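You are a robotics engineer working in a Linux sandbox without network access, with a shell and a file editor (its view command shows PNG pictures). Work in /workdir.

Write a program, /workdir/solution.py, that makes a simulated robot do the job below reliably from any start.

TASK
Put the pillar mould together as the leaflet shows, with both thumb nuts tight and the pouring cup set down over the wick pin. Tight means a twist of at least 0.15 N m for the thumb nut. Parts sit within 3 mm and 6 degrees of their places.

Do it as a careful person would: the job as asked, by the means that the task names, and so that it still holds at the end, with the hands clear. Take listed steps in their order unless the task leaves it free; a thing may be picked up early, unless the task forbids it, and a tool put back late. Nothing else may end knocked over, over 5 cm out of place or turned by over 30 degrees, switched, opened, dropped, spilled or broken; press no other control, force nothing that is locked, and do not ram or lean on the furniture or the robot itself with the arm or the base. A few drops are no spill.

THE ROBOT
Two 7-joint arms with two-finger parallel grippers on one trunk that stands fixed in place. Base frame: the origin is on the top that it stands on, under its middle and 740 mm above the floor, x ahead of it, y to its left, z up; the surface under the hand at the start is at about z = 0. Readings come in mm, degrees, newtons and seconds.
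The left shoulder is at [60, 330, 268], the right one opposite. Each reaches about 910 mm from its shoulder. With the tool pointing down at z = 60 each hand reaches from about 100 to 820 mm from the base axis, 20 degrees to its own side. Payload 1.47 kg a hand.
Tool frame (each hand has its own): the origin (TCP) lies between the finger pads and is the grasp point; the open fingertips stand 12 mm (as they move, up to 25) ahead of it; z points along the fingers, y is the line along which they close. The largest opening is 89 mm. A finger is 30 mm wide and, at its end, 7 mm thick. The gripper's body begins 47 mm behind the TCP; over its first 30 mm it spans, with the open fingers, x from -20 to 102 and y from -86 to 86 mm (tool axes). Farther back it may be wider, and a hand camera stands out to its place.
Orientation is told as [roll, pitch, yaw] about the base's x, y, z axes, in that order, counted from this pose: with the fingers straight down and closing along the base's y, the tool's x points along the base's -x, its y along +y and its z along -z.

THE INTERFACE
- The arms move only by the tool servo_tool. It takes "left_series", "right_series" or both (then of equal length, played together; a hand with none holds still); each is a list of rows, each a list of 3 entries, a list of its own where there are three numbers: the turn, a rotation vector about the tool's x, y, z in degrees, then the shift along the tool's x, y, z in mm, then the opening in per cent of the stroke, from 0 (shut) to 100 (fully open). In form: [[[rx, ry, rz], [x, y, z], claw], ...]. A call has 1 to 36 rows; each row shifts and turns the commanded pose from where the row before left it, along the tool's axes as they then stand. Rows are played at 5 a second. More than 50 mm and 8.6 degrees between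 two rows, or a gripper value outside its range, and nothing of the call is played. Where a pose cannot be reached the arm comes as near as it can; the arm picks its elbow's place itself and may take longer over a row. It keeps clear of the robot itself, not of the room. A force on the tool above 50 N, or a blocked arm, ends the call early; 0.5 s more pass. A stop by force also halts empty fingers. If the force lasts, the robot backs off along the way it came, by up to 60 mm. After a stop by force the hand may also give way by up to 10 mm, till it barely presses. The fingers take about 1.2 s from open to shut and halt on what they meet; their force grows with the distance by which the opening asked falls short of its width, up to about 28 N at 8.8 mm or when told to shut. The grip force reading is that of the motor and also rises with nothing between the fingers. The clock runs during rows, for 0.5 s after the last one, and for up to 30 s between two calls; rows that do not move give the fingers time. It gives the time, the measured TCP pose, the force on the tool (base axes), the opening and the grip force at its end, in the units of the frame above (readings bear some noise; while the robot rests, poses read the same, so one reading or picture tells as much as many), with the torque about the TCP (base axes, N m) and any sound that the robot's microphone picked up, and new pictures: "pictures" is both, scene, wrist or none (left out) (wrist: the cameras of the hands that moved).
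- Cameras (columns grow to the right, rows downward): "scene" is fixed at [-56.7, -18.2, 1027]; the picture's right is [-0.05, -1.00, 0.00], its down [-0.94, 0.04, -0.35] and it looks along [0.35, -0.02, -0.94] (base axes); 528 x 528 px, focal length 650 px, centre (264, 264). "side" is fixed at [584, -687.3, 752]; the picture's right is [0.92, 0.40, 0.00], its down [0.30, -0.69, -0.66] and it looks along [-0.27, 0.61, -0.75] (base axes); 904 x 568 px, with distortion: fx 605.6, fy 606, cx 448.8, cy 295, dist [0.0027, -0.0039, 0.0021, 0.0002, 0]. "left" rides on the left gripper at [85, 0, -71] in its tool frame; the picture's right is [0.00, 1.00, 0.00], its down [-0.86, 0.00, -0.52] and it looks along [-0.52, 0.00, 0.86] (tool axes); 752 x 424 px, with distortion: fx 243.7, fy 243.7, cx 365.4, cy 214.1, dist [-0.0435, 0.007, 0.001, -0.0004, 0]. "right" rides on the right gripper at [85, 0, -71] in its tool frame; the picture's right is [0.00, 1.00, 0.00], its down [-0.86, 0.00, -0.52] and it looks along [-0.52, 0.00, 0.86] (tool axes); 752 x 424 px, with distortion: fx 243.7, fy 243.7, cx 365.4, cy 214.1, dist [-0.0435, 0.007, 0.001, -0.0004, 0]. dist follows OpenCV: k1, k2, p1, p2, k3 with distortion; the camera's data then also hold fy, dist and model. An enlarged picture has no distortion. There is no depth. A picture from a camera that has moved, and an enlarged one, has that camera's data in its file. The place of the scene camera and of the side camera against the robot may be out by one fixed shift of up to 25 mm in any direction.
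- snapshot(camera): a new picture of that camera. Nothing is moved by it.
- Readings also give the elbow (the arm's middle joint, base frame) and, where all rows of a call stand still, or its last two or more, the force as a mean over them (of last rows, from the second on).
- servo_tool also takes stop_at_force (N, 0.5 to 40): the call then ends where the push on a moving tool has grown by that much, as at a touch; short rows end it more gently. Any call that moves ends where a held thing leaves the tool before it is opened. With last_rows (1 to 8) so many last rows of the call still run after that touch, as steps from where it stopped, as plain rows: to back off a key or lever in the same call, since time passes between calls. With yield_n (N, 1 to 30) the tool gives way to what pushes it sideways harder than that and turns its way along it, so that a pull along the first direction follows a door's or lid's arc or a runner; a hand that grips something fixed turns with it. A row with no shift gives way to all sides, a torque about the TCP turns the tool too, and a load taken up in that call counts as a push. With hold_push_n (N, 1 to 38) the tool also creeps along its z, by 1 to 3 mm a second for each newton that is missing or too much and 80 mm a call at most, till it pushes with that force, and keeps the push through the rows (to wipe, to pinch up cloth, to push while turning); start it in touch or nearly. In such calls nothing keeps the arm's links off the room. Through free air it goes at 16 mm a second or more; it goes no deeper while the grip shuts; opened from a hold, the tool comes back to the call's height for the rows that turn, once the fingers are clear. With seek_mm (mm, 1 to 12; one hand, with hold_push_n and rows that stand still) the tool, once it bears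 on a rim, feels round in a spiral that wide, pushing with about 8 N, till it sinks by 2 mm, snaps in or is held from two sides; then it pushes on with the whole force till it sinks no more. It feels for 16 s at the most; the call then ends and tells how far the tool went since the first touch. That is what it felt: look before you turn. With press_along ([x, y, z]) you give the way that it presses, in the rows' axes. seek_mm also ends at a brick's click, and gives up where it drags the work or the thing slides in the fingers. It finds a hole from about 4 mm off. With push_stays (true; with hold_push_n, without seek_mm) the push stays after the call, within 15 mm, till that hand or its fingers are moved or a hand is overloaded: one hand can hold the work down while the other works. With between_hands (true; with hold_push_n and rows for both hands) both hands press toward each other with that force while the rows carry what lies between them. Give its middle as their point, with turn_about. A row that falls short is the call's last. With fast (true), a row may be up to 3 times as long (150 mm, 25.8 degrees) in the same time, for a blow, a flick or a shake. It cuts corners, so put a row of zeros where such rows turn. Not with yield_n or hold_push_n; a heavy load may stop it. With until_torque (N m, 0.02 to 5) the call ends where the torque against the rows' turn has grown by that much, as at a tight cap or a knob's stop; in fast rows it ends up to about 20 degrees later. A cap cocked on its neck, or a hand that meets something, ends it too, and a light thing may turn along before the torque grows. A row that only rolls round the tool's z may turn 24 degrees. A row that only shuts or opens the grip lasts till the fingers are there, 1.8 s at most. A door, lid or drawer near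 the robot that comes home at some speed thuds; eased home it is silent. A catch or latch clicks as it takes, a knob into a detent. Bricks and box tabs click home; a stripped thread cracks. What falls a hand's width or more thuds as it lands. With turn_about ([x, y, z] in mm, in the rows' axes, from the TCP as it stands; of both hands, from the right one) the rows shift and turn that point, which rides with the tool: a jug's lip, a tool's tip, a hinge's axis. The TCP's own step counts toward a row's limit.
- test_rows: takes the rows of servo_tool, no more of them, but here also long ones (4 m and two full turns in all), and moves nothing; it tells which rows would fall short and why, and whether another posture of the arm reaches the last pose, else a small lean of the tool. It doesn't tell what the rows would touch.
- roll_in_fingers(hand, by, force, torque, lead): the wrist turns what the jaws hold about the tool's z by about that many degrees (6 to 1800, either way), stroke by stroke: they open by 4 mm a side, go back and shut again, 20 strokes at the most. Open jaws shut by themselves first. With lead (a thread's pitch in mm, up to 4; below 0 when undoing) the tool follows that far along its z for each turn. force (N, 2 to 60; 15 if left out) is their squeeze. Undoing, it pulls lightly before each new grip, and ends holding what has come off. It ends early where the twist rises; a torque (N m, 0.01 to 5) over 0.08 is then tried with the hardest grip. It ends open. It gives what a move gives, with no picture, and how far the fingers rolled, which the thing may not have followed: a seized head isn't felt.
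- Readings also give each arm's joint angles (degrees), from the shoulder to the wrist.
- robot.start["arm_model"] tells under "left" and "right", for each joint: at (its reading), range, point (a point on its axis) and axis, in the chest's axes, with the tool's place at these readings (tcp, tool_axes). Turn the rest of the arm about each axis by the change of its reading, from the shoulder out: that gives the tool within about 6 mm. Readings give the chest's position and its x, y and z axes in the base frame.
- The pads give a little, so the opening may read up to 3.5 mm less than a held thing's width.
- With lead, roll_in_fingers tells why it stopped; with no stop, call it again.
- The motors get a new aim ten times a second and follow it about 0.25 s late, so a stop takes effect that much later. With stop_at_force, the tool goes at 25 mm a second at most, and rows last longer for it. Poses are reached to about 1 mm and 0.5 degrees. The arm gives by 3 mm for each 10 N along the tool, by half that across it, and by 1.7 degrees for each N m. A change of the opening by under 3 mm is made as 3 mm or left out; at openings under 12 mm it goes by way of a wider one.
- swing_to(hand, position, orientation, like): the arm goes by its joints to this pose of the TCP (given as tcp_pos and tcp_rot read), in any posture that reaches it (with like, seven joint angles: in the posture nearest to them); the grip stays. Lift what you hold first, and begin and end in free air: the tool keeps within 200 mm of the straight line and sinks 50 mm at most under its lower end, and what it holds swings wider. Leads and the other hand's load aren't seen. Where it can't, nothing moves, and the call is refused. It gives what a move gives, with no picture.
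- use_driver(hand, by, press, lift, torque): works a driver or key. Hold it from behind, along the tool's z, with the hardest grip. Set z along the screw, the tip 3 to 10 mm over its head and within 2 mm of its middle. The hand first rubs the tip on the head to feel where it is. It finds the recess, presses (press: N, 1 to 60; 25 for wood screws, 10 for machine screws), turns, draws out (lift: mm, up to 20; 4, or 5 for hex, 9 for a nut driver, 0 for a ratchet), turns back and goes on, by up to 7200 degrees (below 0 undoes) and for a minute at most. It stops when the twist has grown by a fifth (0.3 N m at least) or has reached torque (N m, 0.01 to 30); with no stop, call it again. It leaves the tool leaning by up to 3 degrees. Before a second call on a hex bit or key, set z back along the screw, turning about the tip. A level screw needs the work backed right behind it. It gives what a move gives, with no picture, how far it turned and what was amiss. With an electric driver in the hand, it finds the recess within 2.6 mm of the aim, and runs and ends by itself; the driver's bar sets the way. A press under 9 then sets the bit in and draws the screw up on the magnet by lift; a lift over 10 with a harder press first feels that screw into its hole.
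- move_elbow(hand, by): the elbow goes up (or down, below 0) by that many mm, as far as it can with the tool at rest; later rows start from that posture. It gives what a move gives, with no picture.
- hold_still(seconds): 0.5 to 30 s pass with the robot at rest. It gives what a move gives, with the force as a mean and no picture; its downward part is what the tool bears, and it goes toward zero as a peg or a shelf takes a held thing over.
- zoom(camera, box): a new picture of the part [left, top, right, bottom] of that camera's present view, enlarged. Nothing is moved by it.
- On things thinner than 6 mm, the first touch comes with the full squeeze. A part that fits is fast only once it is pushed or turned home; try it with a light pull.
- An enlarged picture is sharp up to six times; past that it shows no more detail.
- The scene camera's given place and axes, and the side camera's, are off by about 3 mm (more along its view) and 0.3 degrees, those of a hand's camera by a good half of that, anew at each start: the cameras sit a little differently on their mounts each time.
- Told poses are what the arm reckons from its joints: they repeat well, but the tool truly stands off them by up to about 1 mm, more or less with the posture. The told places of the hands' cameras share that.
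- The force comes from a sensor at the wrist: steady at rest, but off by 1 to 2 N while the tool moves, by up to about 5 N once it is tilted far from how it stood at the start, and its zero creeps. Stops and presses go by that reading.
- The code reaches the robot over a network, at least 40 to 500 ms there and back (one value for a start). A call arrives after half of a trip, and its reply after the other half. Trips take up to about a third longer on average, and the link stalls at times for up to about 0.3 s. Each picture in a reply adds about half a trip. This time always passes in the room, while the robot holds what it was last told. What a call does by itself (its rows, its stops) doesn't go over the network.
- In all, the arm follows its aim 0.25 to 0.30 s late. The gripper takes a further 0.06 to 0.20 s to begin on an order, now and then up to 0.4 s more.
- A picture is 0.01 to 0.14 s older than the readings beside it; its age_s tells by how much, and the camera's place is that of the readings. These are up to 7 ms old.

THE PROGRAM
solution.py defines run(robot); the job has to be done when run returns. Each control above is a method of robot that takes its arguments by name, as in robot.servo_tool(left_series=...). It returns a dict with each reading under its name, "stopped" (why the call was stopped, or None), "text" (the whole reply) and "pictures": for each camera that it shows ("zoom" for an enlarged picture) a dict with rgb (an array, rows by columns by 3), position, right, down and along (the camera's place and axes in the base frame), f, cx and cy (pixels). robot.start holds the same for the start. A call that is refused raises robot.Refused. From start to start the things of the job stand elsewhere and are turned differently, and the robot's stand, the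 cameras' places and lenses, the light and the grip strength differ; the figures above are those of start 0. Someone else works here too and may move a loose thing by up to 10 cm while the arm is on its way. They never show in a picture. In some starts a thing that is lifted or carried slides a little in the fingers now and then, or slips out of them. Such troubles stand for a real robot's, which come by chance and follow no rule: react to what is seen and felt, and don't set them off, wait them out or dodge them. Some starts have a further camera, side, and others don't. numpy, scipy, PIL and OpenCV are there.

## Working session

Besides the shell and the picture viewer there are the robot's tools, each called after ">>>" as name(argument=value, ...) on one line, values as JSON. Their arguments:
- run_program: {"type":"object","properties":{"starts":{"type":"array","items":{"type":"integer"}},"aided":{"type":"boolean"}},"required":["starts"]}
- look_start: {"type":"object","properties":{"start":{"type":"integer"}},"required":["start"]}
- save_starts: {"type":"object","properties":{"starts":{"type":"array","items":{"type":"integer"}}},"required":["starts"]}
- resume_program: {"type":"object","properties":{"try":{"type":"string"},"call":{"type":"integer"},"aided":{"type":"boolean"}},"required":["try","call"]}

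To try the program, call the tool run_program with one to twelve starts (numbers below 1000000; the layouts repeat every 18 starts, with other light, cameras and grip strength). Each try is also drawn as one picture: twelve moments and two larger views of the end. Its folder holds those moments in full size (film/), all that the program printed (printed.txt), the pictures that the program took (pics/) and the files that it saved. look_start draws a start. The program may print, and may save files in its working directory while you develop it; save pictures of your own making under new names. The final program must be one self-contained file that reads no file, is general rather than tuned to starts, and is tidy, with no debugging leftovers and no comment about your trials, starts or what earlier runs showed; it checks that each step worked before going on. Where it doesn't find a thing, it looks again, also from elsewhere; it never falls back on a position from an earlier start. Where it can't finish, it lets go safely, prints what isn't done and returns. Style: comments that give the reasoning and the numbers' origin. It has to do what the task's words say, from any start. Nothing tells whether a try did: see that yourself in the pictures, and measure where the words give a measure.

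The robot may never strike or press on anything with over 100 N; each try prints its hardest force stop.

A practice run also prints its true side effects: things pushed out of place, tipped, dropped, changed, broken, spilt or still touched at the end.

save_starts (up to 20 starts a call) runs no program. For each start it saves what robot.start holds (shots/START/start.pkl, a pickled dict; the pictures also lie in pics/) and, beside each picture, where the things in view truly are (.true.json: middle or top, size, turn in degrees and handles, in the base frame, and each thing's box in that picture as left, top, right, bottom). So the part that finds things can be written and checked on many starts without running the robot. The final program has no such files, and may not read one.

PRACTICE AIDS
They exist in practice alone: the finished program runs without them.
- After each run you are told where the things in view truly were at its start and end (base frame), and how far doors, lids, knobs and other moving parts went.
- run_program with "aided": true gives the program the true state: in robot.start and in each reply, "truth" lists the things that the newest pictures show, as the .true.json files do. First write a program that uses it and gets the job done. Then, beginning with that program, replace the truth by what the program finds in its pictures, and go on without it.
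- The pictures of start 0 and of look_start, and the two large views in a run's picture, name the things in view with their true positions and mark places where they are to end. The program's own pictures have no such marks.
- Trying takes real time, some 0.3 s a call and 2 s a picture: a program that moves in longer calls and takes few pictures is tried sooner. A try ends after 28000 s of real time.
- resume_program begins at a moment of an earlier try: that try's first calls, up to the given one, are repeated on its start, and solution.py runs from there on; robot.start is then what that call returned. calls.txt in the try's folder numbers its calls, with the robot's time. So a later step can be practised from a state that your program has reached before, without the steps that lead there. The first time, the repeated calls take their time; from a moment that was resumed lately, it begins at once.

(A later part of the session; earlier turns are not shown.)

```bash
cd /workdir && ls && wc -l src/*.py && grep -n "def hits" -A32 src/30_vision.py && grep -n "def pin_is_down" -A45 src/70_scout.py
```

```text
D
L
build.sh
chk.py
dbg.py
dev.py
drop.py
e.py
ed.py
exp_base.py
k1.py
m1.pkl
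m1.py
m1f.py
m2.py
meas.py
mont.py
o1.txt
o2.txt
pics
runs
shots
shv.py
solution.py
src
src_015
src_028
src_032
src_046
start0
t1.py
t10.py
t11.py
t12.py
t13.py
t14.py
t15.py
t16.py
t17.py
t18.py
t19.py
t2.py
t20.py
t21.py
t22.py
t23.py
t24.py
t25.py
t26.py
t3.py
t4.py
t5.py
t6.py
t7.py
t8.py
t9.py
unused.py
v
vt.py
xp1.py
xp2.py
   124 src/10_head.py
   247 src/20_shapes.py
   583 src/30_vision.py
   262 src/40_motion.py
   479 src/50_bench.py
   133 src/60_rig.py
   378 src/70_scout.py
   367 src/80_job.py
  2573 total
206:    def hits(self, pose):
207-        near = abs(self.peaks - self.levels(pose)[:, None]) < max(0.35 * self.scale, 1.0)
208-        return np.any(near & (self.strength > 0), axis=1)
209-
210-
211-# How far a pose may stray from the first guess: three shifts (mm), three turns (degrees).
212-FREE = (10, 10, 10, 20, 20, 20)
213-RESTING = (10, 10, 1.5, 0.3, 0.3, 10)
214-LEVEL = (10, 10, 0.01, 0.01, 0.01, 10)
215-MOUNT_SPREAD = (2.5, 2.5, 3.5, 0.25, 0.25, 0.25)  # the stated error of a hand camera's pose
216-
217-
218-def nudge(step):
219-    return shift(step[:3]) @ turn(step[3:])
220-
221-
222-def fit(part, views, spread, reach, others=(), frame=None, calibrate=None):
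223-    """Move the part until its edges lie on those of the pictures.
224-
225-    It moves in the axes of frame (by default the base's, about the part's middle), held
226-    back by spread. reach is how far off the guess may be. calibrate names a camera whose
227-    mounting error is found along with it. Returns the part and the share of its visible
228-    edges that the pictures bear out. The right pose gives a share of 0.7 to 1 (less for the
229-    thin pin, or in shadow), a wrong one seldom over 0.6; the callers' limits lie about there.
230-    """
231-    frame = shift(part.middle) if frame is None else frame
232-    start, first_fix = inverse(frame) @ part.pose, calibrate and calibrate.fix
233-    prior = 1 / np.square(np.r_[spread, MOUNT_SPREAD if calibrate else []])
234-    state = np.zeros(len(prior))
235-
236-    def pose_for(values):
237-        if calibrate:
238-            calibrate.fix = first_fix @ nudge(values[6:])
129:    def pin_is_down(self):
130-        """Whether the wick pin ends where it should, and not a hole's depth higher."""
131-        pin, views = self.sight_pin()
132-        others = self.bench.parts(without=STEPS[0])
133-        high, _ = fit(pin.moved(shift(HOLE_DEPTH * pin.axis)), views, (1,) * 6, 1.8, others)
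134-        found = [Edges(high, view, others, 0.7, False) for view in views]
135-        beyond = np.concatenate([edges.hits(high.pose)[edges.local[:, 2] > PIN_LENGTH - 11]
136-                                 for edges in found])
137-        return beyond.sum() < 0.75 * max(len(beyond), 20)
138-
139-    def missing(self, shape):
140-        return (sum(step.shape is shape for step in STEPS)
141-                - sum(part.shape is shape for part in self.bench.parts()))
142-
143-    def survey(self):
144-        """Find the loose parts, from one lookout after the other till none is missing."""
145-        known, self.bench.loose, self.patches = self.bench.loose, [], []
146-        for lookout in LOOKOUTS:
147-            views = self.look_out(lookout)
148-            known = [part for part in known if not self.recognise(part, views)]
149-            self.patches += [(part.shape.colour, part.middle) for part in known]
150-            self.find_stand(views)
151-            self.find_coloured(views)
152-            self.find_plate(views)
153-            if not any(self.missing(step.shape) for step in STEPS):
154-                return
155-
156-    def review(self, part, views, reach):
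157-        """A part's pose after new views, and the share of its edges that these bear out."""
158-        others = self.bench.parts(without=part)
159-        found, share = refit(part, part.views + views, reach, others)
160-        if part.views:
161-            found.views, share = part.views, fit(found, views, (0.5,) * 6, 1.8, others)[1]
162-        return found, share
163-
164-    def recognise(self, part, views):
165-        """Whether the part is seen to lie as it did; it is then noted."""
166-        for hand in sorted(views, key=lambda hand: math.dist(views[hand].eye, part.middle)):
167-            if self.missing(part.shape):
168-                found, share = self.review(part, [hand.look_at(part.corners, 10)], 4)
169-                if share > (0.6 if part.shape is PIN else 0.75):
170-                    self.note(found)
171-                    return True
172-        return False
173-
174-    def fits_in(self, part):
```

```bash
cd /workdir && cat t25.py && cat t26.py && cat src/30_vision.py
```

```text
from vt import *
import os
rows=[]
for d in sorted(glob.glob('/workdir/runs/0[3-4]*_start*')):
    if not os.path.exists(d+'/fits.pkl') or not os.path.exists(d+'/log.txt'): continue
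    ls=[l for l in open(d+'/log.txt') if 'pin_is_down<check_pin' in l and 'fit' in l]
    if not ls: continue
    r=os.path.basename(d).replace('_start','_'); F=Fits(r); n=int(ls[-1].split()[0][3:])
    g,p,views,others,f=F.get(n)
    out=[]
    for down in (0,15):   # 15: as if the pin were seated 15 lower, so that it now stands 15 high
        high,_=fit(g.moved(shift(-down*g.axis)),views,(1,)*6,1.8,others)
        low=g.moved(shift(-(15+down)*g.axis))
        v=[]
        for e in [Edges(high,view,others,0.7,False) for view in views]:
            near=abs(e.peaks-e.levels(high.pose)[:,None])<max(0.35*e.scale,1.0)
            v.append(np.c_[e.local[:,2],(e.strength*near).max(1)])
        v=np.vstack(v); b=v[v[:,0]>PIN_LENGTH-11,1]; c=v[v[:,0]<PIN_LENGTH-15,1]
        low,sl=fit(low,views,(1,)*6,1.8,others)
        w=[]
        for e in [Edges(low,view,others,0.7,False) for view in views]:
            near=abs(e.peaks-e.levels(low.pose)[:,None])<max(0.35*e.scale,1.0)
            w.append(np.c_[e.local[:,2],(e.strength*near).max(1)])
        w=np.vstack(w); t=w[w[:,0]>PIN_LENGTH-0.1,1]; tb=v[v[:,0]>PIN_LENGTH-0.1,1]
        out+=[(b>0).mean(),b.mean(),c.mean() if len(c) else 0,tb.mean(),t.mean()]
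    print(r,np.round(out[:5],2),np.round(out[5:],2))
from vt import *
import os
def strengths(part,views,others):
    v=[]
    for e in [Edges(part,view,others,0.7,False) for view in views]:
        near=abs(e.peaks-e.levels(part.pose)[:,None])<max(0.35*e.scale,1.0)
        v.append((e.strength*near).max(1))
    return np.concatenate(v)
for d in sorted(glob.glob('/workdir/runs/049_start*'))+sorted(glob.glob('/workdir/runs/034_start*')):
    ls=[l for l in open(d+'/log.txt') if (' inspect<fit_part' in l or 'review<confirm' in l) and 'fit' in l and 'wick' not in l]
    r=os.path.basename(d).replace('_start','_'); F=Fits(r); good=[];bad=[];noise=[]
    for l in ls[::2]:
        g,p,views,others,f=F.get(int(l.split()[0][3:]))
        s=strengths(p,views,others); good.append([(s>t).mean() for t in (0,0.35,0.5)])
        w,_=fit(p.moved(shift(7,9,0)@about(p.middle,turn(Z,13))),views,(2,)*6,3,others)
        s=strengths(w,views,others); bad.append([(s>t).mean() for t in (0,0.35,0.5)])
        im=views[-1].layer(None,0.7); noise.append(np.median(np.linalg.norm(im[:,:-1]-im[:,1:],axis=2))/0.6)
    print(r,'good mean',np.mean(good,0).round(2),'min',np.min(good,0).round(2),'| bad mean',np.mean(bad,0).round(2),'max',np.max(bad,0).round(2),'noise',np.round([np.min(noise),np.max(noise)],2))
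# ----------------------------------------------------------------------------------------
# Vision
# ----------------------------------------------------------------------------------------

class Camera:
    """fix is the camera's true pose in the frame of its told pose; calibration finds it."""

    def __init__(self, name):
        self.name, self.fix = name, np.eye(4)


def told_pose(picture):
    return from_axes(*(picture[key] for key in ("position", "right", "down", "along")))


class View:
    """One picture with its camera; for a hand camera also the tool's pose and opening."""

    def __init__(self, picture, camera, tool=None, width=None, gain=None):
        self.camera, self.told, self.tool, self.width = camera, told_pose(picture), tool, width
        self.focal = np.array([picture["f"], picture.get("fy", picture["f"])])
        self.centre = np.array([picture["cx"], picture["cy"]]) - 0.5  # array indices
        self.dist = np.array(picture.get("dist", np.zeros(5)), float)
        rgb = picture["rgb"].astype(np.float32)
        self.size = np.array(rgb.shape[1::-1])
        self.gain = grey_balance(rgb) if gain is None else gain
        self.rgb = rgb * self.gain
        self._layers = {}

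    @property
    def pose(self):
        return self.told @ self.camera.fix

    @property
    def eye(self):
        return place(self.pose)

    def project(self, points):
        """Pixels of points; those behind the lens or far outside it land off the picture."""
        local = apply(inverse(self.pose), points)
        depth = np.maximum(local[..., 2], 1e-3)
        x, y = local[..., 0] / depth, local[..., 1] / depth
        k1, k2, p1, p2, k3 = self.dist
        r2 = np.minimum(x * x + y * y, 6.0)
        scale = 1 + r2 * (k1 + r2 * (k2 + r2 * k3))
        bent = np.stack([x * scale + 2 * p1 * x * y + p2 * (r2 + 2 * x * x),
                         y * scale + 2 * p2 * x * y + p1 * (r2 + 2 * y * y)], -1)
        return np.where(r2[..., None] < 6.0, bent * self.focal + self.centre, -1e4)

    def rays(self, pixels):
        flat = (np.asarray(pixels, float).reshape(-1, 1, 2) - self.centre) / self.focal
        flat = cv2.undistortPoints(flat, np.eye(3), self.dist).reshape(-1, 2)
        return unit(np.c_[flat, np.ones(len(flat))]) @ self.pose[:3, :3].T

    def on_level(self, pixels, z):
        """Where the rays through the pixels meet the level plane at height z."""
        rays = self.rays(pixels)
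        return self.eye + rays * ((z - self.eye[2]) / np.minimum(rays[:, 2], -1e-3))[:, None]

    def pixels_per_mm(self, point):
        return self.focal[0] / max(apply(inverse(self.pose), point)[2], 20.0)

    def in_frame(self, pixels, margin=3):
        return np.all((pixels >= margin) & (pixels < self.size - margin), axis=-1)

    def behind_gripper(self, points):
        """Which points this camera's own fingers or palm hide."""
        if self.tool is None:
            return np.zeros(len(points), bool)
        to_tool = inverse(self.tool)
        eye = apply(to_tool, self.eye)
        ways = apply(to_tool, points) - eye
        boxes = gripper_boxes(self.width)[:-3] + [[-1, -0.3, -1], [1, 0.3, 1]]
        cuts = (boxes[:, :, None, :] - eye) / np.where(abs(ways) < 1e-9, 1e-9, ways)
        enter, leave = cuts.min(1).max(-1), cuts.max(1).min(-1)
        return np.any((enter < leave) & (enter < 1) & (leave > 0), axis=0)

    def layer(self, colour, blur):
        """The share (0..1) of a colour in each pixel; for None, the shades themselves."""
        if (colour, blur) not in self._layers:
            if colour is None:
                image = np.sqrt(self.rgb + 10)  # evens out edges in light and in shadow
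            else:
                image = colour_share(cv2.GaussianBlur(self.rgb, (0, 0), 0.8), colour)
            self._layers[colour, blur] = cv2.GaussianBlur(image, (0, 0), blur)
        return self._layers[colour, blur]


def grey_balance(rgb):
    """Gains that take out the colour cast: board, table and walls are mostly grey."""
    pixels = rgb[::4, ::4].reshape(-1, 3)
    top, low = pixels.max(1), pixels.min(1)
    grey = pixels[(top > 45) & (top < 250) & (top - low < 0.25 * top)]
    if len(grey) < 200:
        return np.ones(3, np.float32)
    return 1 / np.median(grey / grey.mean(1, keepdims=True), axis=0)


def colour_share(rgb, colour):
    """Chroma over brightness, so that shadow hardly matters; 0.5 is the border.

    The parts reach about twice the border's value. The pink wall, the blue-grey camera
    pole and the wooden stand (against yellow) stay at about half of it.
    """
    r, g, b = np.moveaxis(rgb / (rgb.sum(-1, keepdims=True) + 25), -1, 0)
    strength = {"pink": lambda: np.minimum(r - g, 2.2 * (b - g)) / 0.09,
                "blue": lambda: np.minimum(b - r, 2.5 * (g - r)) / 0.14,
                "yellow": lambda: np.minimum(g - b, r - b) / 0.14}[colour]()
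    return np.clip(strength - 0.5, 0, 1).astype(np.float32)


def crosses(part, points, directions, steps):
    """Whether the lines from points along directions, tried at steps, enter the part."""
    to_part = inverse(part.pose)
    start, way = apply(to_part, points), directions @ to_part[:3, :3].T
    near = np.linalg.norm(np.cross(part.shape.middle - start, way), axis=1) < part.shape.radius
    hit = np.zeros(len(points), bool)
    tried = start[near, None] + steps[:, None] * way[near, None]
    hit[near] = part.shape.contains(tried).any(1)
    return hit


SIGHT_STEPS = np.r_[0.3, 0.6, 1, 1.5, 2.2, 3, 4, 5.5, np.arange(7, 200, 2.0)]


def visible_edges(part, view, others):
    """Edge samples of a part that the view shows: points and tangents, in the base frame."""
    samples = part.shape.edges_from(apply(inverse(part.pose), view.eye))
    points, tangents = apply(part.pose, samples[:, :3]), samples[:, 3:] @ part.pose[:3, :3].T
    keep = view.in_frame(view.project(points)) & ~view.behind_gripper(points)
    for blocker in (part, *others):
        index = np.flatnonzero(keep)
        keep[index] = ~crosses(blocker, points[index], unit(view.eye - points[index]), SIGHT_STEPS)
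    return points[keep], tangents[keep]


class Edges:
    """The visible edge samples of a part in a view, each with the picture's edges near it.

    With by_colour only the silhouette counts, and only where the part's colour ends the
    right way round: that finds the part from far off. Without, any change of shade does.
    """

    PEAKS = 4

    def __init__(self, part, view, others, reach, by_colour):
        self.view = view
        points, tangents = visible_edges(part, view, others)
        sight = unit(view.eye - points)
        across = unit(np.cross(tangents, sight))
        if by_colour:
            steps = np.r_[-SIGHT_STEPS[:50], 0, SIGHT_STEPS[:50]]
            inner, outer = (crosses(part, points + s * across, sight, steps) for s in (-0.7, 0.7))
            across *= np.where(inner, 1, -1)[:, None]
            keep = inner != outer
            for other in others:
                if other.shape.colour == part.shape.colour:  # no border shows against it
                    keep &= ~crosses(other, points + 3 * across, -sight, SIGHT_STEPS)
            points, tangents, across = points[keep], tangents[keep], across[keep]
        self.local = apply(inverse(part.pose), points)
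        pixels = view.project(points)
        along = unit(view.project(points + 0.1 * tangents) - pixels)
        self.normals = along[:, ::-1] * [1, -1]
        self.normals *= np.sign(((view.project(points + across) - pixels) * self.normals)
                                .sum(1, keepdims=True))
        self.scale = view.pixels_per_mm(part.middle)
        self.peaks = self.strength = np.zeros((len(points), self.PEAKS))
        if len(points):
            self._search(pixels, along, max(reach * self.scale, 3.0),
                         part.shape.colour if by_colour else None)

    def _search(self, pixels, along, reach, colour):
        step = max(0.5, reach / 24)
        offsets = step * np.arange(-round(reach / step) - 2, round(reach / step) + 3)
        image = self.view.layer(colour, max(0.7, round(step)))
        profile = 0
        for slide in (-1.5, 0, 1.5):  # a mean along the edge quiets the grain
            at = (pixels + slide * along)[:, None] + offsets[:, None] * self.normals[:, None]
            profile = profile + cv2.remap(image, at.astype(np.float32), None, cv2.INTER_CUBIC,
                                          borderMode=cv2.BORDER_REPLICATE) / 3
        change = profile[:, :-2] - profile[:, 2:]
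        # Scaled so that a clear edge gives about 1 and grain about 0.1.
        slope = np.maximum(change, 0) / 0.15 if colour else np.linalg.norm(change, axis=2) / 0.6
        before, here, after = slope[:, :-2], slope[:, 1:-1], slope[:, 2:]
        strength = here * ((here > before) & (here >= after) & (here > 0.2))
        exact = offsets[2:-2] + step * (before - after) / (2 * np.minimum(
            before - 2 * here + after, -1e-6))
        best = np.argsort(-strength, axis=1)[:, :self.PEAKS]
        self.strength = np.minimum(np.take_along_axis(strength, best, 1), 2.0)
        found = np.where(self.strength > 0, np.take_along_axis(exact, best, 1), 0)
        self.peaks = (pixels * self.normals).sum(1, keepdims=True) + found

    def levels(self, pose):
        """The samples' places along their normals, in pixels, with the part at pose."""
        return (self.view.project(apply(pose, self.local)) * self.normals).sum(1)

    def match(self, levels, tolerance):
        """Each sample's distance to the edge that suits it best, and the trust in it."""
        sigma = max(tolerance * self.scale, 0.7)
        gaps = self.peaks - levels[:, None]
        trust = np.sqrt(self.strength) * np.exp(-0.5 * (gaps / sigma) ** 2)
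        best = trust.argmax(1)[:, None]
        return (np.take_along_axis(gaps, best, 1)[:, 0],
                np.take_along_axis(trust, best, 1)[:, 0] / sigma ** 2)

    def hits(self, pose):
        near = abs(self.peaks - self.levels(pose)[:, None]) < max(0.35 * self.scale, 1.0)
        return np.any(near & (self.strength > 0), axis=1)


# How far a pose may stray from the first guess: three shifts (mm), three turns (degrees).
FREE = (10, 10, 10, 20, 20, 20)
RESTING = (10, 10, 1.5, 0.3, 0.3, 10)
LEVEL = (10, 10, 0.01, 0.01, 0.01, 10)
MOUNT_SPREAD = (2.5, 2.5, 3.5, 0.25, 0.25, 0.25)  # the stated error of a hand camera's pose


def nudge(step):
    return shift(step[:3]) @ turn(step[3:])


def fit(part, views, spread, reach, others=(), frame=None, calibrate=None):
    """Move the part until its edges lie on those of the pictures.

    It moves in the axes of frame (by default the base's, about the part's middle), held
    back by spread. reach is how far off the guess may be. calibrate names a camera whose
    mounting error is found along with it. Returns the part and the share of its visible
    edges that the pictures bear out. The right pose gives a share of 0.7 to 1 (less for the
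    thin pin, or in shadow), a wrong one seldom over 0.6; the callers' limits lie about there.
    """
    frame = shift(part.middle) if frame is None else frame
    start, first_fix = inverse(frame) @ part.pose, calibrate and calibrate.fix
    prior = 1 / np.square(np.r_[spread, MOUNT_SPREAD if calibrate else []])
    state = np.zeros(len(prior))

    def pose_for(values):
        if calibrate:
            calibrate.fix = first_fix @ nudge(values[6:])
        return frame @ nudge(values[:6]) @ start

    coarse = [reach / 2 ** k for k in range(6) if reach / 2 ** k > 1.1]
    stages = [(stage, bool(part.shape.colour)) for stage in coarse]
    stages += [(stage, False) for stage in (1.8, 1.0, 0.7) if stage <= reach]
    for stage, by_colour in stages:
        moved = Part(part.shape, pose_for(state))
        found = [Edges(moved, view, others, stage, by_colour) for view in views]
        found = [edges for edges in found if len(edges.local)]
        if not found:
            return Part(part.shape, pose_for(0 * state)), 0.0

        def levels(values):
            pose = pose_for(values)
            return np.concatenate([edges.levels(pose) for edges in found])

        jacobian = np.column_stack([(levels(state + 0.01 * e) - levels(state - 0.01 * e)) / 0.02
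                                    for e in np.eye(len(state))])
< truncated lines 301-342 >
...    for view in views)

    pin = pin.moved(shift(max(range(-36, 37, 3), key=lambda way: evidence(pin, way)) * pin.axis))
    # 40 mm of both sides make 32 samples in each view.
    return pin, evidence(pin, 0) - max(evidence(pin, 40), evidence(pin, -40)) > 6 * len(views)


def new_colour(view, colour, known):
    """The pixels of a colour that no known part accounts for."""
    mask = (view.layer(colour, 0.7) > 0.5).astype(np.uint8)
    mask = cv2.morphologyEx(mask, cv2.MORPH_CLOSE, np.ones((3, 3), np.uint8))
    for part in known:
        wooden = part.shape in (STAND, BAR)  # wood may pass for yellow
        if part.shape.colour == colour or wooden and colour == "yellow":
            mask[cv2.dilate(silhouette(part, view, 1), np.ones((7, 7), np.uint8)) > 0] = 0
    return mask


def blobs(view, colour, z, known):
    """Patches of a colour that are no known part: their middles at height z and sizes in mm^2."""
    _, _, stats, centres = cv2.connectedComponentsWithStats(new_colour(view, colour, known))
    result = []
    for area, centre in zip(stats[1:, cv2.CC_STAT_AREA], centres[1:]):
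        if area >= 20:
            point = view.on_level(centre, z)[0]
            slant = unit(point - view.eye) @ view.pose[:3, 2]
            if not view.behind_gripper(point[None])[0]:
                result.append((point, area * slant / view.pixels_per_mm(point) ** 2))
    return result


def silhouette(part, view, shrink):
    """The part's outline filled in, in a picture that is shrink times smaller."""
    gap = 2 * round(1.2 * view.pixels_per_mm(part.middle) / shrink) + 1  # between skin points
    pixels = np.round((view.project(part.skin) + 0.5) / shrink - 0.5).astype(int)
    size = np.round(view.size / shrink).astype(int)
    pixels = pixels[np.all((pixels >= 0) & (pixels < size), axis=1)]
    mask = np.zeros(size[::-1], np.uint8)
    mask[pixels[:, 1], pixels[:, 0]] = 1
    return cv2.morphologyEx(mask, cv2.MORPH_CLOSE, np.ones((max(gap, 3),) * 2, np.uint8))


def colour_match(part, view, search):
    """How well the part's silhouette covers a patch of its colour and ends where that ends.

    Returns the best match (1 is perfect) within search mm, and the part slid there.
    """
    shrink = max(1.0, round(2.0 * view.pixels_per_mm(part.middle) * 2) / 2)
    body = silhouette(part, view, shrink)
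    if body.sum() < 10:
        return 0.0, part
    fringe = cv2.dilate(body, np.ones((5, 5), np.uint8))
    x, y, w, h = cv2.boundingRect(fringe)
    fringe = fringe - body
    template = (body / body.sum() - 0.7 * fringe / max(fringe.sum(), 1))[y:y + h, x:x + w]
    pad = round(search * view.pixels_per_mm(part.middle) / shrink)
    share = cv2.resize(view.layer(part.shape.colour, 0.7), body.shape[::-1],
                       interpolation=cv2.INTER_AREA)
    window = np.pad(share, pad)[y:y + h + 2 * pad, x:x + w + 2 * pad]
    scores = cv2.matchTemplate(window, template.astype(np.float32), cv2.TM_CCORR)
    _, best, _, spot = cv2.minMaxLoc(scores)
    middle = part.middle
    moved = view.on_level(view.project(middle) + shrink * (np.array(spot) - pad), middle[2])[0]
    return best, part.moved(shift(moved - middle))


def pose_by_colour(shape, views, xy, support, others=()):
    """Find how a coloured part lies near xy, trying each way in which it can rest.

    support(xy) is the height of the top there. Returns the part and a score up to 1,
    which favours the upright pose a little, as the likeliest.
    """
    guesses = []
    for rest in shape.rests:
        spins = shape.is_round and abs(rest[2, 2]) > 0.99
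        ranked = []
        for yaw in [0] if spins else range(0, 360, 15):
            part = resting(shape, turn(Z, yaw) @ rest, xy, support(xy))
            _, part = colour_match(part, views[0], 45)
            _, part = colour_match(part, views[0], 8)
            ranked.append((np.mean([colour_match(part, view, 8)[0] for view in views]), part))
        ranked.sort(key=lambda guess: -guess[0])
        # A half turned end for end looks much the same, so keep the runner-up as well.
        turned = [guess for guess in ranked
                  if not alike(guess[1].pose, ranked[0][1].pose, math.inf, 100)]
        guesses += ranked[:1] + turned[:1]
    guesses.sort(key=lambda guess: -guess[0])
    results = []
    for match, part in guesses[:6]:
        if match > guesses[0][0] - 0.2:
            part, share = refit(part, views, 8, others)
            match = np.mean([colour_match(part, view, 0)[0] for view in views])
            results.append((part, (share + match) / 2 + 0.03 * (part.tilt < 5)))
    return max(results, key=lambda result: result[1])


def poses_by_edges(part, view, area, count=3, grid=2.0):
    """Likely places within area (x0, y0, x1, y1) for a part that rests as it does over the origin.

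    The picture is mapped onto the level at which the part has most edges, and these are
    slid and turned over it. Edge directions are doubled, so light and dark may swap.
    """
    samples = part.shape.edges_from(apply(inverse(part.pose), (0, 0, 1e4)))
    points, tangents = apply(part.pose, samples[:, :3]), samples[:, 3:] @ part.pose[:3, :3].T
    top = max(points[:, 2], key=lambda z: (abs(points[:, 2] - z) < 0.5).sum() + z / 99)
    on_top = abs(points[:, 2] - top) < 0.5
    points, tangents = points[on_top] @ (1, 1j, 0), tangents[on_top] @ (1, 1j, 0)
    plane = np.stack(np.meshgrid(np.arange(area[0], area[2], grid),
                                 np.arange(area[1], area[3], grid), top), -1)[:, :, 0]
    pixels = view.project(plane)
    image = cv2.remap(view.layer(None, 0.7).mean(2), pixels.astype(np.float32), None,
                      cv2.INTER_LINEAR, borderMode=cv2.BORDER_REPLICATE)
    slope = (cv2.Sobel(image, -1, 1, 0) + 1j * cv2.Sobel(image, -1, 0, 1)) / 8
    field = slope ** 2 / (abs(slope) ** 2 + 0.15 ** 2) * view.in_frame(pixels)
    half = math.ceil(part.shape.radius / grid)
    found = []
    for yaw in range(0, 180, 2):
        spin = np.exp(1j * math.radians(yaw))
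        cells = np.round(points * spin / grid) + half * (1 + 1j)
        template = np.zeros((2 * half + 1, 2 * half + 1), complex)
        np.add.at(template, (cells.imag.astype(int), cells.real.astype(int)),
                  -(tangents * spin) ** 2 / len(cells))
        scores = sum(cv2.filter2D(take(field).astype(np.float32), -1,
                                  take(template).astype(np.float32),
                                  borderType=cv2.BORDER_CONSTANT) for take in (np.real, np.imag))
        _, score, _, (column, row) = cv2.minMaxLoc(scores)
        found.append((score, part.moved(shift(plane[row, column, :2], 0) @ turn(Z, yaw))))
    result = []
    for score, guess in sorted(found, key=lambda item: -item[0]):
        if all(math.dist(guess.middle, other.middle) > 15 for _, other in result):
            result.append((score, guess))
    return result[:count]


def cover(view, points):
    """The pixels within the outline of a convex thing that is given by many points."""
    pixels = view.project(points)
    pixels, mask = pixels[pixels[:, 0] > -1e4], np.zeros(view.size[::-1], np.uint8)
    if len(pixels):
        cv2.fillConvexPoly(mask, cv2.convexHull(pixels.astype(np.int32)), 1)
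    return mask


def straight_edges(view, known, clutter, scale):
    """Straight edges outside the clutter that no known part accounts for, as pairs of pixels."""
    claimed = clutter.copy()
    for part in known:
        points, tangents = visible_edges(part, view, [p for p in known if p is not part])
        strokes = view.project(np.stack([points - 1.5 * tangents, points + 1.5 * tangents], 1))
        cv2.polylines(claimed, strokes.round().astype(np.int32), False, 1, round(2.5 * scale))
    shades = np.clip(30 * view.layer(None, 0.7).mean(2) - 150, 0, 255).astype(np.uint8)
    lines = cv2.createLineSegmentDetector().detect(shades)[0]
    lines = np.zeros((0, 2, 2)) if lines is None else lines.reshape(-1, 2, 2)
    along = np.linspace(lines[:, 0], lines[:, 1], 9, axis=1).clip(0, view.size - 1).astype(int)
    return lines[claimed[along[..., 1], along[..., 0]].mean(1) < 0.7]


class Signs:
    """What several views show of a part that is not known yet: its colour, or else new edges."""

    FAR, HIDDEN = 6.0, 3.0  # mm: the most that a miss counts, and where a known thing is in view

    def __init__(self, colour, views, bench, centre):
        self.views, self.lines, self.distances = views, [], []
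        known = bench.parts()
        for view in views:
            scale = view.pixels_per_mm(centre)
            shown = np.zeros(view.size[::-1], np.uint8)
            limit = np.pad(np.full(shown[1:-1, 1:-1].shape, self.FAR), 1,
                           constant_values=self.HIDDEN)
            if colour:
                shown[:] = new_colour(view, colour, known)
            else:
                leaflet = cover(view, bench.leaflet())  # among its many lines anything would fit
                limit[leaflet > 0] = self.HIDDEN
                self.lines.append(straight_edges(view, known, leaflet, scale))
                cv2.polylines(shown, self.lines[-1].round().astype(np.int32), False, 1)
            for part in known:
                limit[silhouette(part, view, 1) > 0] = self.HIDDEN
            self.distances.append(np.minimum(
                cv2.distanceTransform(1 - shown, cv2.DIST_L2, 3) / scale, limit))

    def miss(self, points):
        """How far points are from any sign, on average over the views."""
        total = 0
        for view, distance in zip(self.views, self.distances):
            pixels = view.project(points).clip(0, view.size - 1).round().astype(int)
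            total = total + distance[pixels[..., 1], pixels[..., 0]]
        return total / len(self.views)

    def lines_in_space(self, centre):
        """The ends of the long edges: each end is tried at all heights along its line of sight."""
        found = []
        for view, lines in zip(self.views, self.lines):
            lengths = np.linalg.norm(lines[:, 0] - lines[:, 1], axis=1) / view.pixels_per_mm(centre)
            for line in lines[np.argsort(-lengths)][:min(25, (lengths > 15).sum())]:
                ends = np.array([view.on_level(line, z) for z in np.arange(0, 160, 2.5)])
                starts, stops = np.broadcast_arrays(ends[:, None, 0], ends[None, :, 1])
                tried = np.linspace(starts, stops, 8, axis=2).reshape(-1, 8, 3)
                miss = self.miss(tried).mean(1) + abs(tried[:, 0, 2] - tried[:, -1, 2]) / 200
                found.append((miss.min(), tried[miss.argmin(), [0, -1]]))
        return [ends for miss, ends in found if miss < 1.8]


def search(shape, views, bench, centre, radius):
    """Likely poses of a part that may lie any way at all within radius of centre.

    Random poses are hung on points that have the part's colour in all views, or laid along
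    new straight edges. The best of them are then shaken, less and less, toward the signs.
    """
    random, count = np.random.default_rng(0), 20000
    signs = Signs(shape.colour, views, bench, centre)
    samples = shape.edges[:, :3] if shape is PLATE else shape.skin
    if shape.colour:
        points = random.uniform((-radius, -radius, 0), (radius, radius, 150), (400000, 3))
        points[:, :2] += centre[:2]
        # The leaflet bears pictures of the parts; only low down can a real one be near it.
        points = points[bench.before_leaflet(points) > 5 + points[:, 2] / 4]
        if len(points) < 100:
            return []
        anchors = random.choice(points[np.argsort(signs.miss(points))[:100]], count)
        ways, hooks = random.normal(size=(count, 3)), samples
    else:
        lines = [line for line in signs.lines_in_space(centre)
                 if bench.may_hold_a_part(line.mean(0)) and not all(map(bench.on_rim, line))]
        if not lines:
            return []
        lines = random.choice(lines, count)
        anchors, ways = lines.mean(1), lines[:, 1] - lines[:, 0]
        hooks = samples if shape is PIN else samples[abs(shape.edges[:, 3]) > 0.999]
    across = unit(np.cross(ways, random.normal(size=(count, 3))))
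    turns = np.stack([unit(ways), across, np.cross(unit(ways), across)], 2)
    turns = np.roll(turns, -1 * (shape is PIN), axis=2)  # the pin's length is along its z
    middles = anchors + np.einsum("nij,nj->ni", turns, shape.middle - random.choice(hooks, count))
    samples = random.choice(samples, 70) - shape.middle

    def misfit(middles, turns):
        points = middles[..., None, :] + samples @ turns.swapaxes(-1, -2)
        return (signs.miss(points) + Signs.FAR * bench.buries(points)).mean(-1)

    best = np.argsort(misfit(middles, turns))[:200]
    for size in np.geomspace(6, 0.6, 14):
        steps = size * random.normal(size=(2, 12, 200, 3))
        steps[:, 0] = 0
        shaken = Rotation.from_rotvec(steps[1].reshape(-1, 3) / shape.radius).as_matrix()
        middles, turns = middles[best] + steps[0], shaken.reshape(12, -1, 3, 3) @ turns[best]
        misfits = misfit(middles, turns)
        best = (misfits.argmin(0), np.arange(200))
    middles, turns = (values[best][np.argsort(misfits[best])] for values in (middles, turns))
    guesses = unlike((Part(shape, from_axes(middle, *axes.T) @ shift(-shape.middle))
                      for middle, axes in zip(middles, turns)), 8)
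    if not shape.colour:
        return guesses
    # A squat part fits into its patches of colour whichever way it is turned.
    middle, rested = np.median(middles[:20], 0), []
    for rest in shape.rests:
        spun = [resting(shape, spin @ rest, middle, bench.support(middle)) for spin in around(20)]
        height = middle[2] - spun[0].middle[2]
        spun = [part.moved(shift(0, 0, height * (height > 8))) for part in spun]
        rested.append(max(spun, key=lambda part: sum(colour_match(part, view, 8)[0]
                                                     for view in views)))
    return rested + guesses[:6]


def unlike(guesses, count):
    """The first so many guesses, less those that the part's symmetry makes the same."""
    kept = []
    for guess in guesses:
        if len(kept) < count and all(cKDTree(other.skin).query(guess.skin[::7])[0].mean() > 1.5
                                     for other in kept):
            kept.append(guess)
    return kept


def enlarge(robot, view, points, margin):
    """Have the camera of a view enlarge the points, with margin mm around them."""
    points = np.reshape(points, (-1, 3))
    pixels = np.clip(view.project(points), 0, view.size)
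    low, high = pixels.min(0), pixels.max(0)
    size = high - low + 2 * margin * view.pixels_per_mm(points.mean(0))
    size = view.size * np.clip((size / view.size).max(), 1 / 6, 1)  # sharp up to six times
    corner = np.clip((low + high - size) / 2, 0, view.size - size)
    box = [int(value) for value in (*corner, *(corner + size))]
    return robot.zoom(camera=view.camera.name, box=box)["pictures"]["zoom"]
```

```bash
cd /workdir && sed -i 's/(0,0.35,0.5)/(0,0.28,0.35)/g' t26.py && timeout 500 python3 t26.py; grep -n "hits(" src/*.py; sed -n 238,285p src/30_vision.py
```

```text
049_126 good mean [0.89 0.88 0.87] min [0.41 0.39 0.37] | bad mean [0.32 0.21 0.16] max [0.61 0.4  0.31] noise [0.05 0.14]
049_127 good mean [0.93 0.92 0.91] min [0.7  0.69 0.68] | bad mean [0.33 0.21 0.15] max [0.59 0.36 0.22] noise [0.05 0.13]
049_128 good mean [0.94 0.94 0.93] min [0.79 0.79 0.78] | bad mean [0.3  0.2  0.16] max [0.51 0.33 0.27] noise [0.05 0.11]
049_129 good mean [0.95 0.94 0.93] min [0.74 0.74 0.73] | bad mean [0.33 0.21 0.17] max [0.62 0.35 0.28] noise [0.04 0.12]
049_130 good mean [0.95 0.94 0.93] min [0.8  0.79 0.78] | bad mean [0.33 0.23 0.18] max [0.74 0.48 0.33] noise [0.06 0.15]
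049_132 good mean [0.86 0.86 0.85] min [0.67 0.65 0.64] | bad mean [0.39 0.26 0.2 ] max [0.66 0.45 0.44] noise [0.09 0.15]
049_133 good mean [0.84 0.83 0.83] min [0.38 0.37 0.37] | bad mean [0.29 0.2  0.16] max [0.63 0.44 0.3 ] noise [0.04 0.14]
049_134 good mean [0.87 0.86 0.84] min [0.74 0.64 0.52] | bad mean [0.43 0.29 0.22] max [0.69 0.48 0.39] noise [0.06 0.16]
049_135 good mean [0.93 0.92 0.91] min [0.78 0.77 0.77] | bad mean [0.24 0.17 0.15] max [0.49 0.28 0.22] noise [0.05 0.08]
049_136 good mean [0.88 0.87 0.86] min [0.22 0.21 0.21] | bad mean [0.33 0.21 0.15] max [0.59 0.38 0.25] noise [0.05 0.14]
049_137 good mean [0.92 0.91 0.9 ] min [0.77 0.76 0.75] | bad mean [0.27 0.18 0.14] max [0.55 0.34 0.25] noise [0.04 0.12]
049_139 good mean [0.9  0.89 0.88] min [0.81 0.8  0.79] | bad mean [0.24 0.16 0.13] max [0.38 0.26 0.24] noise [0.04 0.09]
034_113 good mean [0.91 0.9  0.89] min [0.78 0.77 0.76] | bad mean [0.22 0.16 0.14] max [0.38 0.28 0.24] noise [0.04 0.09]
034_114 good mean [0.91 0.9  0.89] min [0.76 0.76 0.76] | bad mean [0.29 0.19 0.15] max [0.43 0.28 0.24] noise [0.07 0.09]
034_115 good mean [0.92 0.92 0.91] min [0.76 0.74 0.74] | bad mean [0.31 0.2  0.16] max [0.44 0.31 0.25] noise [0.06 0.12]
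034_116 good mean [0.85 0.84 0.83] min [0.5 0.5 0.5] | bad mean [0.2  0.15 0.13] max [0.27 0.23 0.2 ] noise [0.05 0.07]
034_117 good mean [0.92 0.9  0.89] min [0.65 0.5  0.46] | bad mean [0.39 0.23 0.17] max [0.71 0.44 0.32] noise [0.08 0.13]
034_118 good mean [0.93 0.92 0.92] min [0.76 0.75 0.75] | bad mean [0.4  0.24 0.17] max [0.68 0.43 0.31] noise [0.09 0.14]
034_119 good mean [0.87 0.86 0.85] min [0.63 0.53 0.52] | bad mean [0.31 0.2  0.15] max [0.6  0.32 0.25] noise [0.05 0.15]
034_120 good mean [0.92 0.91 0.9 ] min [0.75 0.75 0.74] | bad mean [0.2  0.14 0.12] max [0.3  0.2  0.19] noise [0.05 0.1 ]
034_121 good mean [0.87 0.86 0.85] min [0.67 0.64 0.63] | bad mean [0.26 0.18 0.16] max [0.49 0.46 0.45] noise [0.06 0.09]
034_122 good mean [0.88 0.87 0.87] min [0.69 0.67 0.67] | bad mean [0.23 0.16 0.13] max [0.35 0.28 0.27] noise [0.05 0.1 ]
034_123 good mean [0.92 0.91 0.9 ] min [0.72 0.63 0.61] | bad mean [0.42 0.24 0.17] max [0.58 0.35 0.26] noise [0.1  0.14]
034_124 good mean [0.94 0.93 0.92] min [0.81 0.81 0.81] | bad mean [0.23 0.15 0.13] max [0.39 0.24 0.19] noise [0.04 0.09]
src/30_vision.py:206:    def hits(self, pose):
src/30_vision.py:264:    hits = np.concatenate([edges.hits(pose) for edges in found])
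src/30_vision.py:297:        return sum((Edges(guess, view, others, 0.7, False).hits(guess.pose) - 0.5).sum()
src/70_scout.py:135:        beyond = np.concatenate([edges.hits(high.pose)[edges.local[:, 2] > PIN_LENGTH - 11]
            calibrate.fix = first_fix @ nudge(values[6:])
        return frame @ nudge(values[:6]) @ start

    coarse = [reach / 2 ** k for k in range(6) if reach / 2 ** k > 1.1]
    stages = [(stage, bool(part.shape.colour)) for stage in coarse]
    stages += [(stage, False) for stage in (1.8, 1.0, 0.7) if stage <= reach]
    for stage, by_colour in stages:
        moved = Part(part.shape, pose_for(state))
        found = [Edges(moved, view, others, stage, by_colour) for view in views]
        found = [edges for edges in found if len(edges.local)]
        if not found:
            return Part(part.shape, pose_for(0 * state)), 0.0

        def levels(values):
            pose = pose_for(values)
            return np.concatenate([edges.levels(pose) for edges in found])

        jacobian = np.column_stack([(levels(state + 0.01 * e) - levels(state - 0.01 * e)) / 0.02
                                    for e in np.eye(len(state))])
        for tolerance in stage * np.geomspace(0.6, 0.2, 6):
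            pose = pose_for(state)
            gaps, trust = np.hstack([edges.match(edges.levels(pose), tolerance) for edges in found])
            weighted = jacobian.T * trust * 0.25  # neighbouring samples share their errors
            state = state + np.linalg.solve(weighted @ jacobian + np.diag(prior),
                                            weighted @ gaps - prior * state)
    pose = pose_for(state)
    hits = np.concatenate([edges.hits(pose) for edges in found])
    return Part(part.shape, pose), hits.sum() / max(len(hits), 25)


def levelled(part):
    """The part turned by the least angle that lays it squarely on a level top."""
    up = part.pose[2, :3]
    if part.shape.is_round and abs(up[2]) < 0.7:
        square = up * (1, 1, 0)
    else:
        square = up * (abs(up) == abs(up).max())
    return part.moved(about(part.middle, least_turn(part.pose[:3, :3] @ square, Z)))


def refit(part, views, reach, others=()):
    """Fit a part that most likely rests squarely, but may lean on something."""
    if part.shape is PIN and part.tilt < 10:  # it stands in a hole, and can only lean
        return fit(part, views, (1.5, 1.5, 0.3, 1.2, 1.2, 0.1), min(reach, 4), others,
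                   frame=shift(place(part.pose)))
    rested, share = levelled(part), 0.0
    if alike(rested.pose, part.pose, math.inf, 20):
        rested, share = fit(rested, views, RESTING, reach, others)
```

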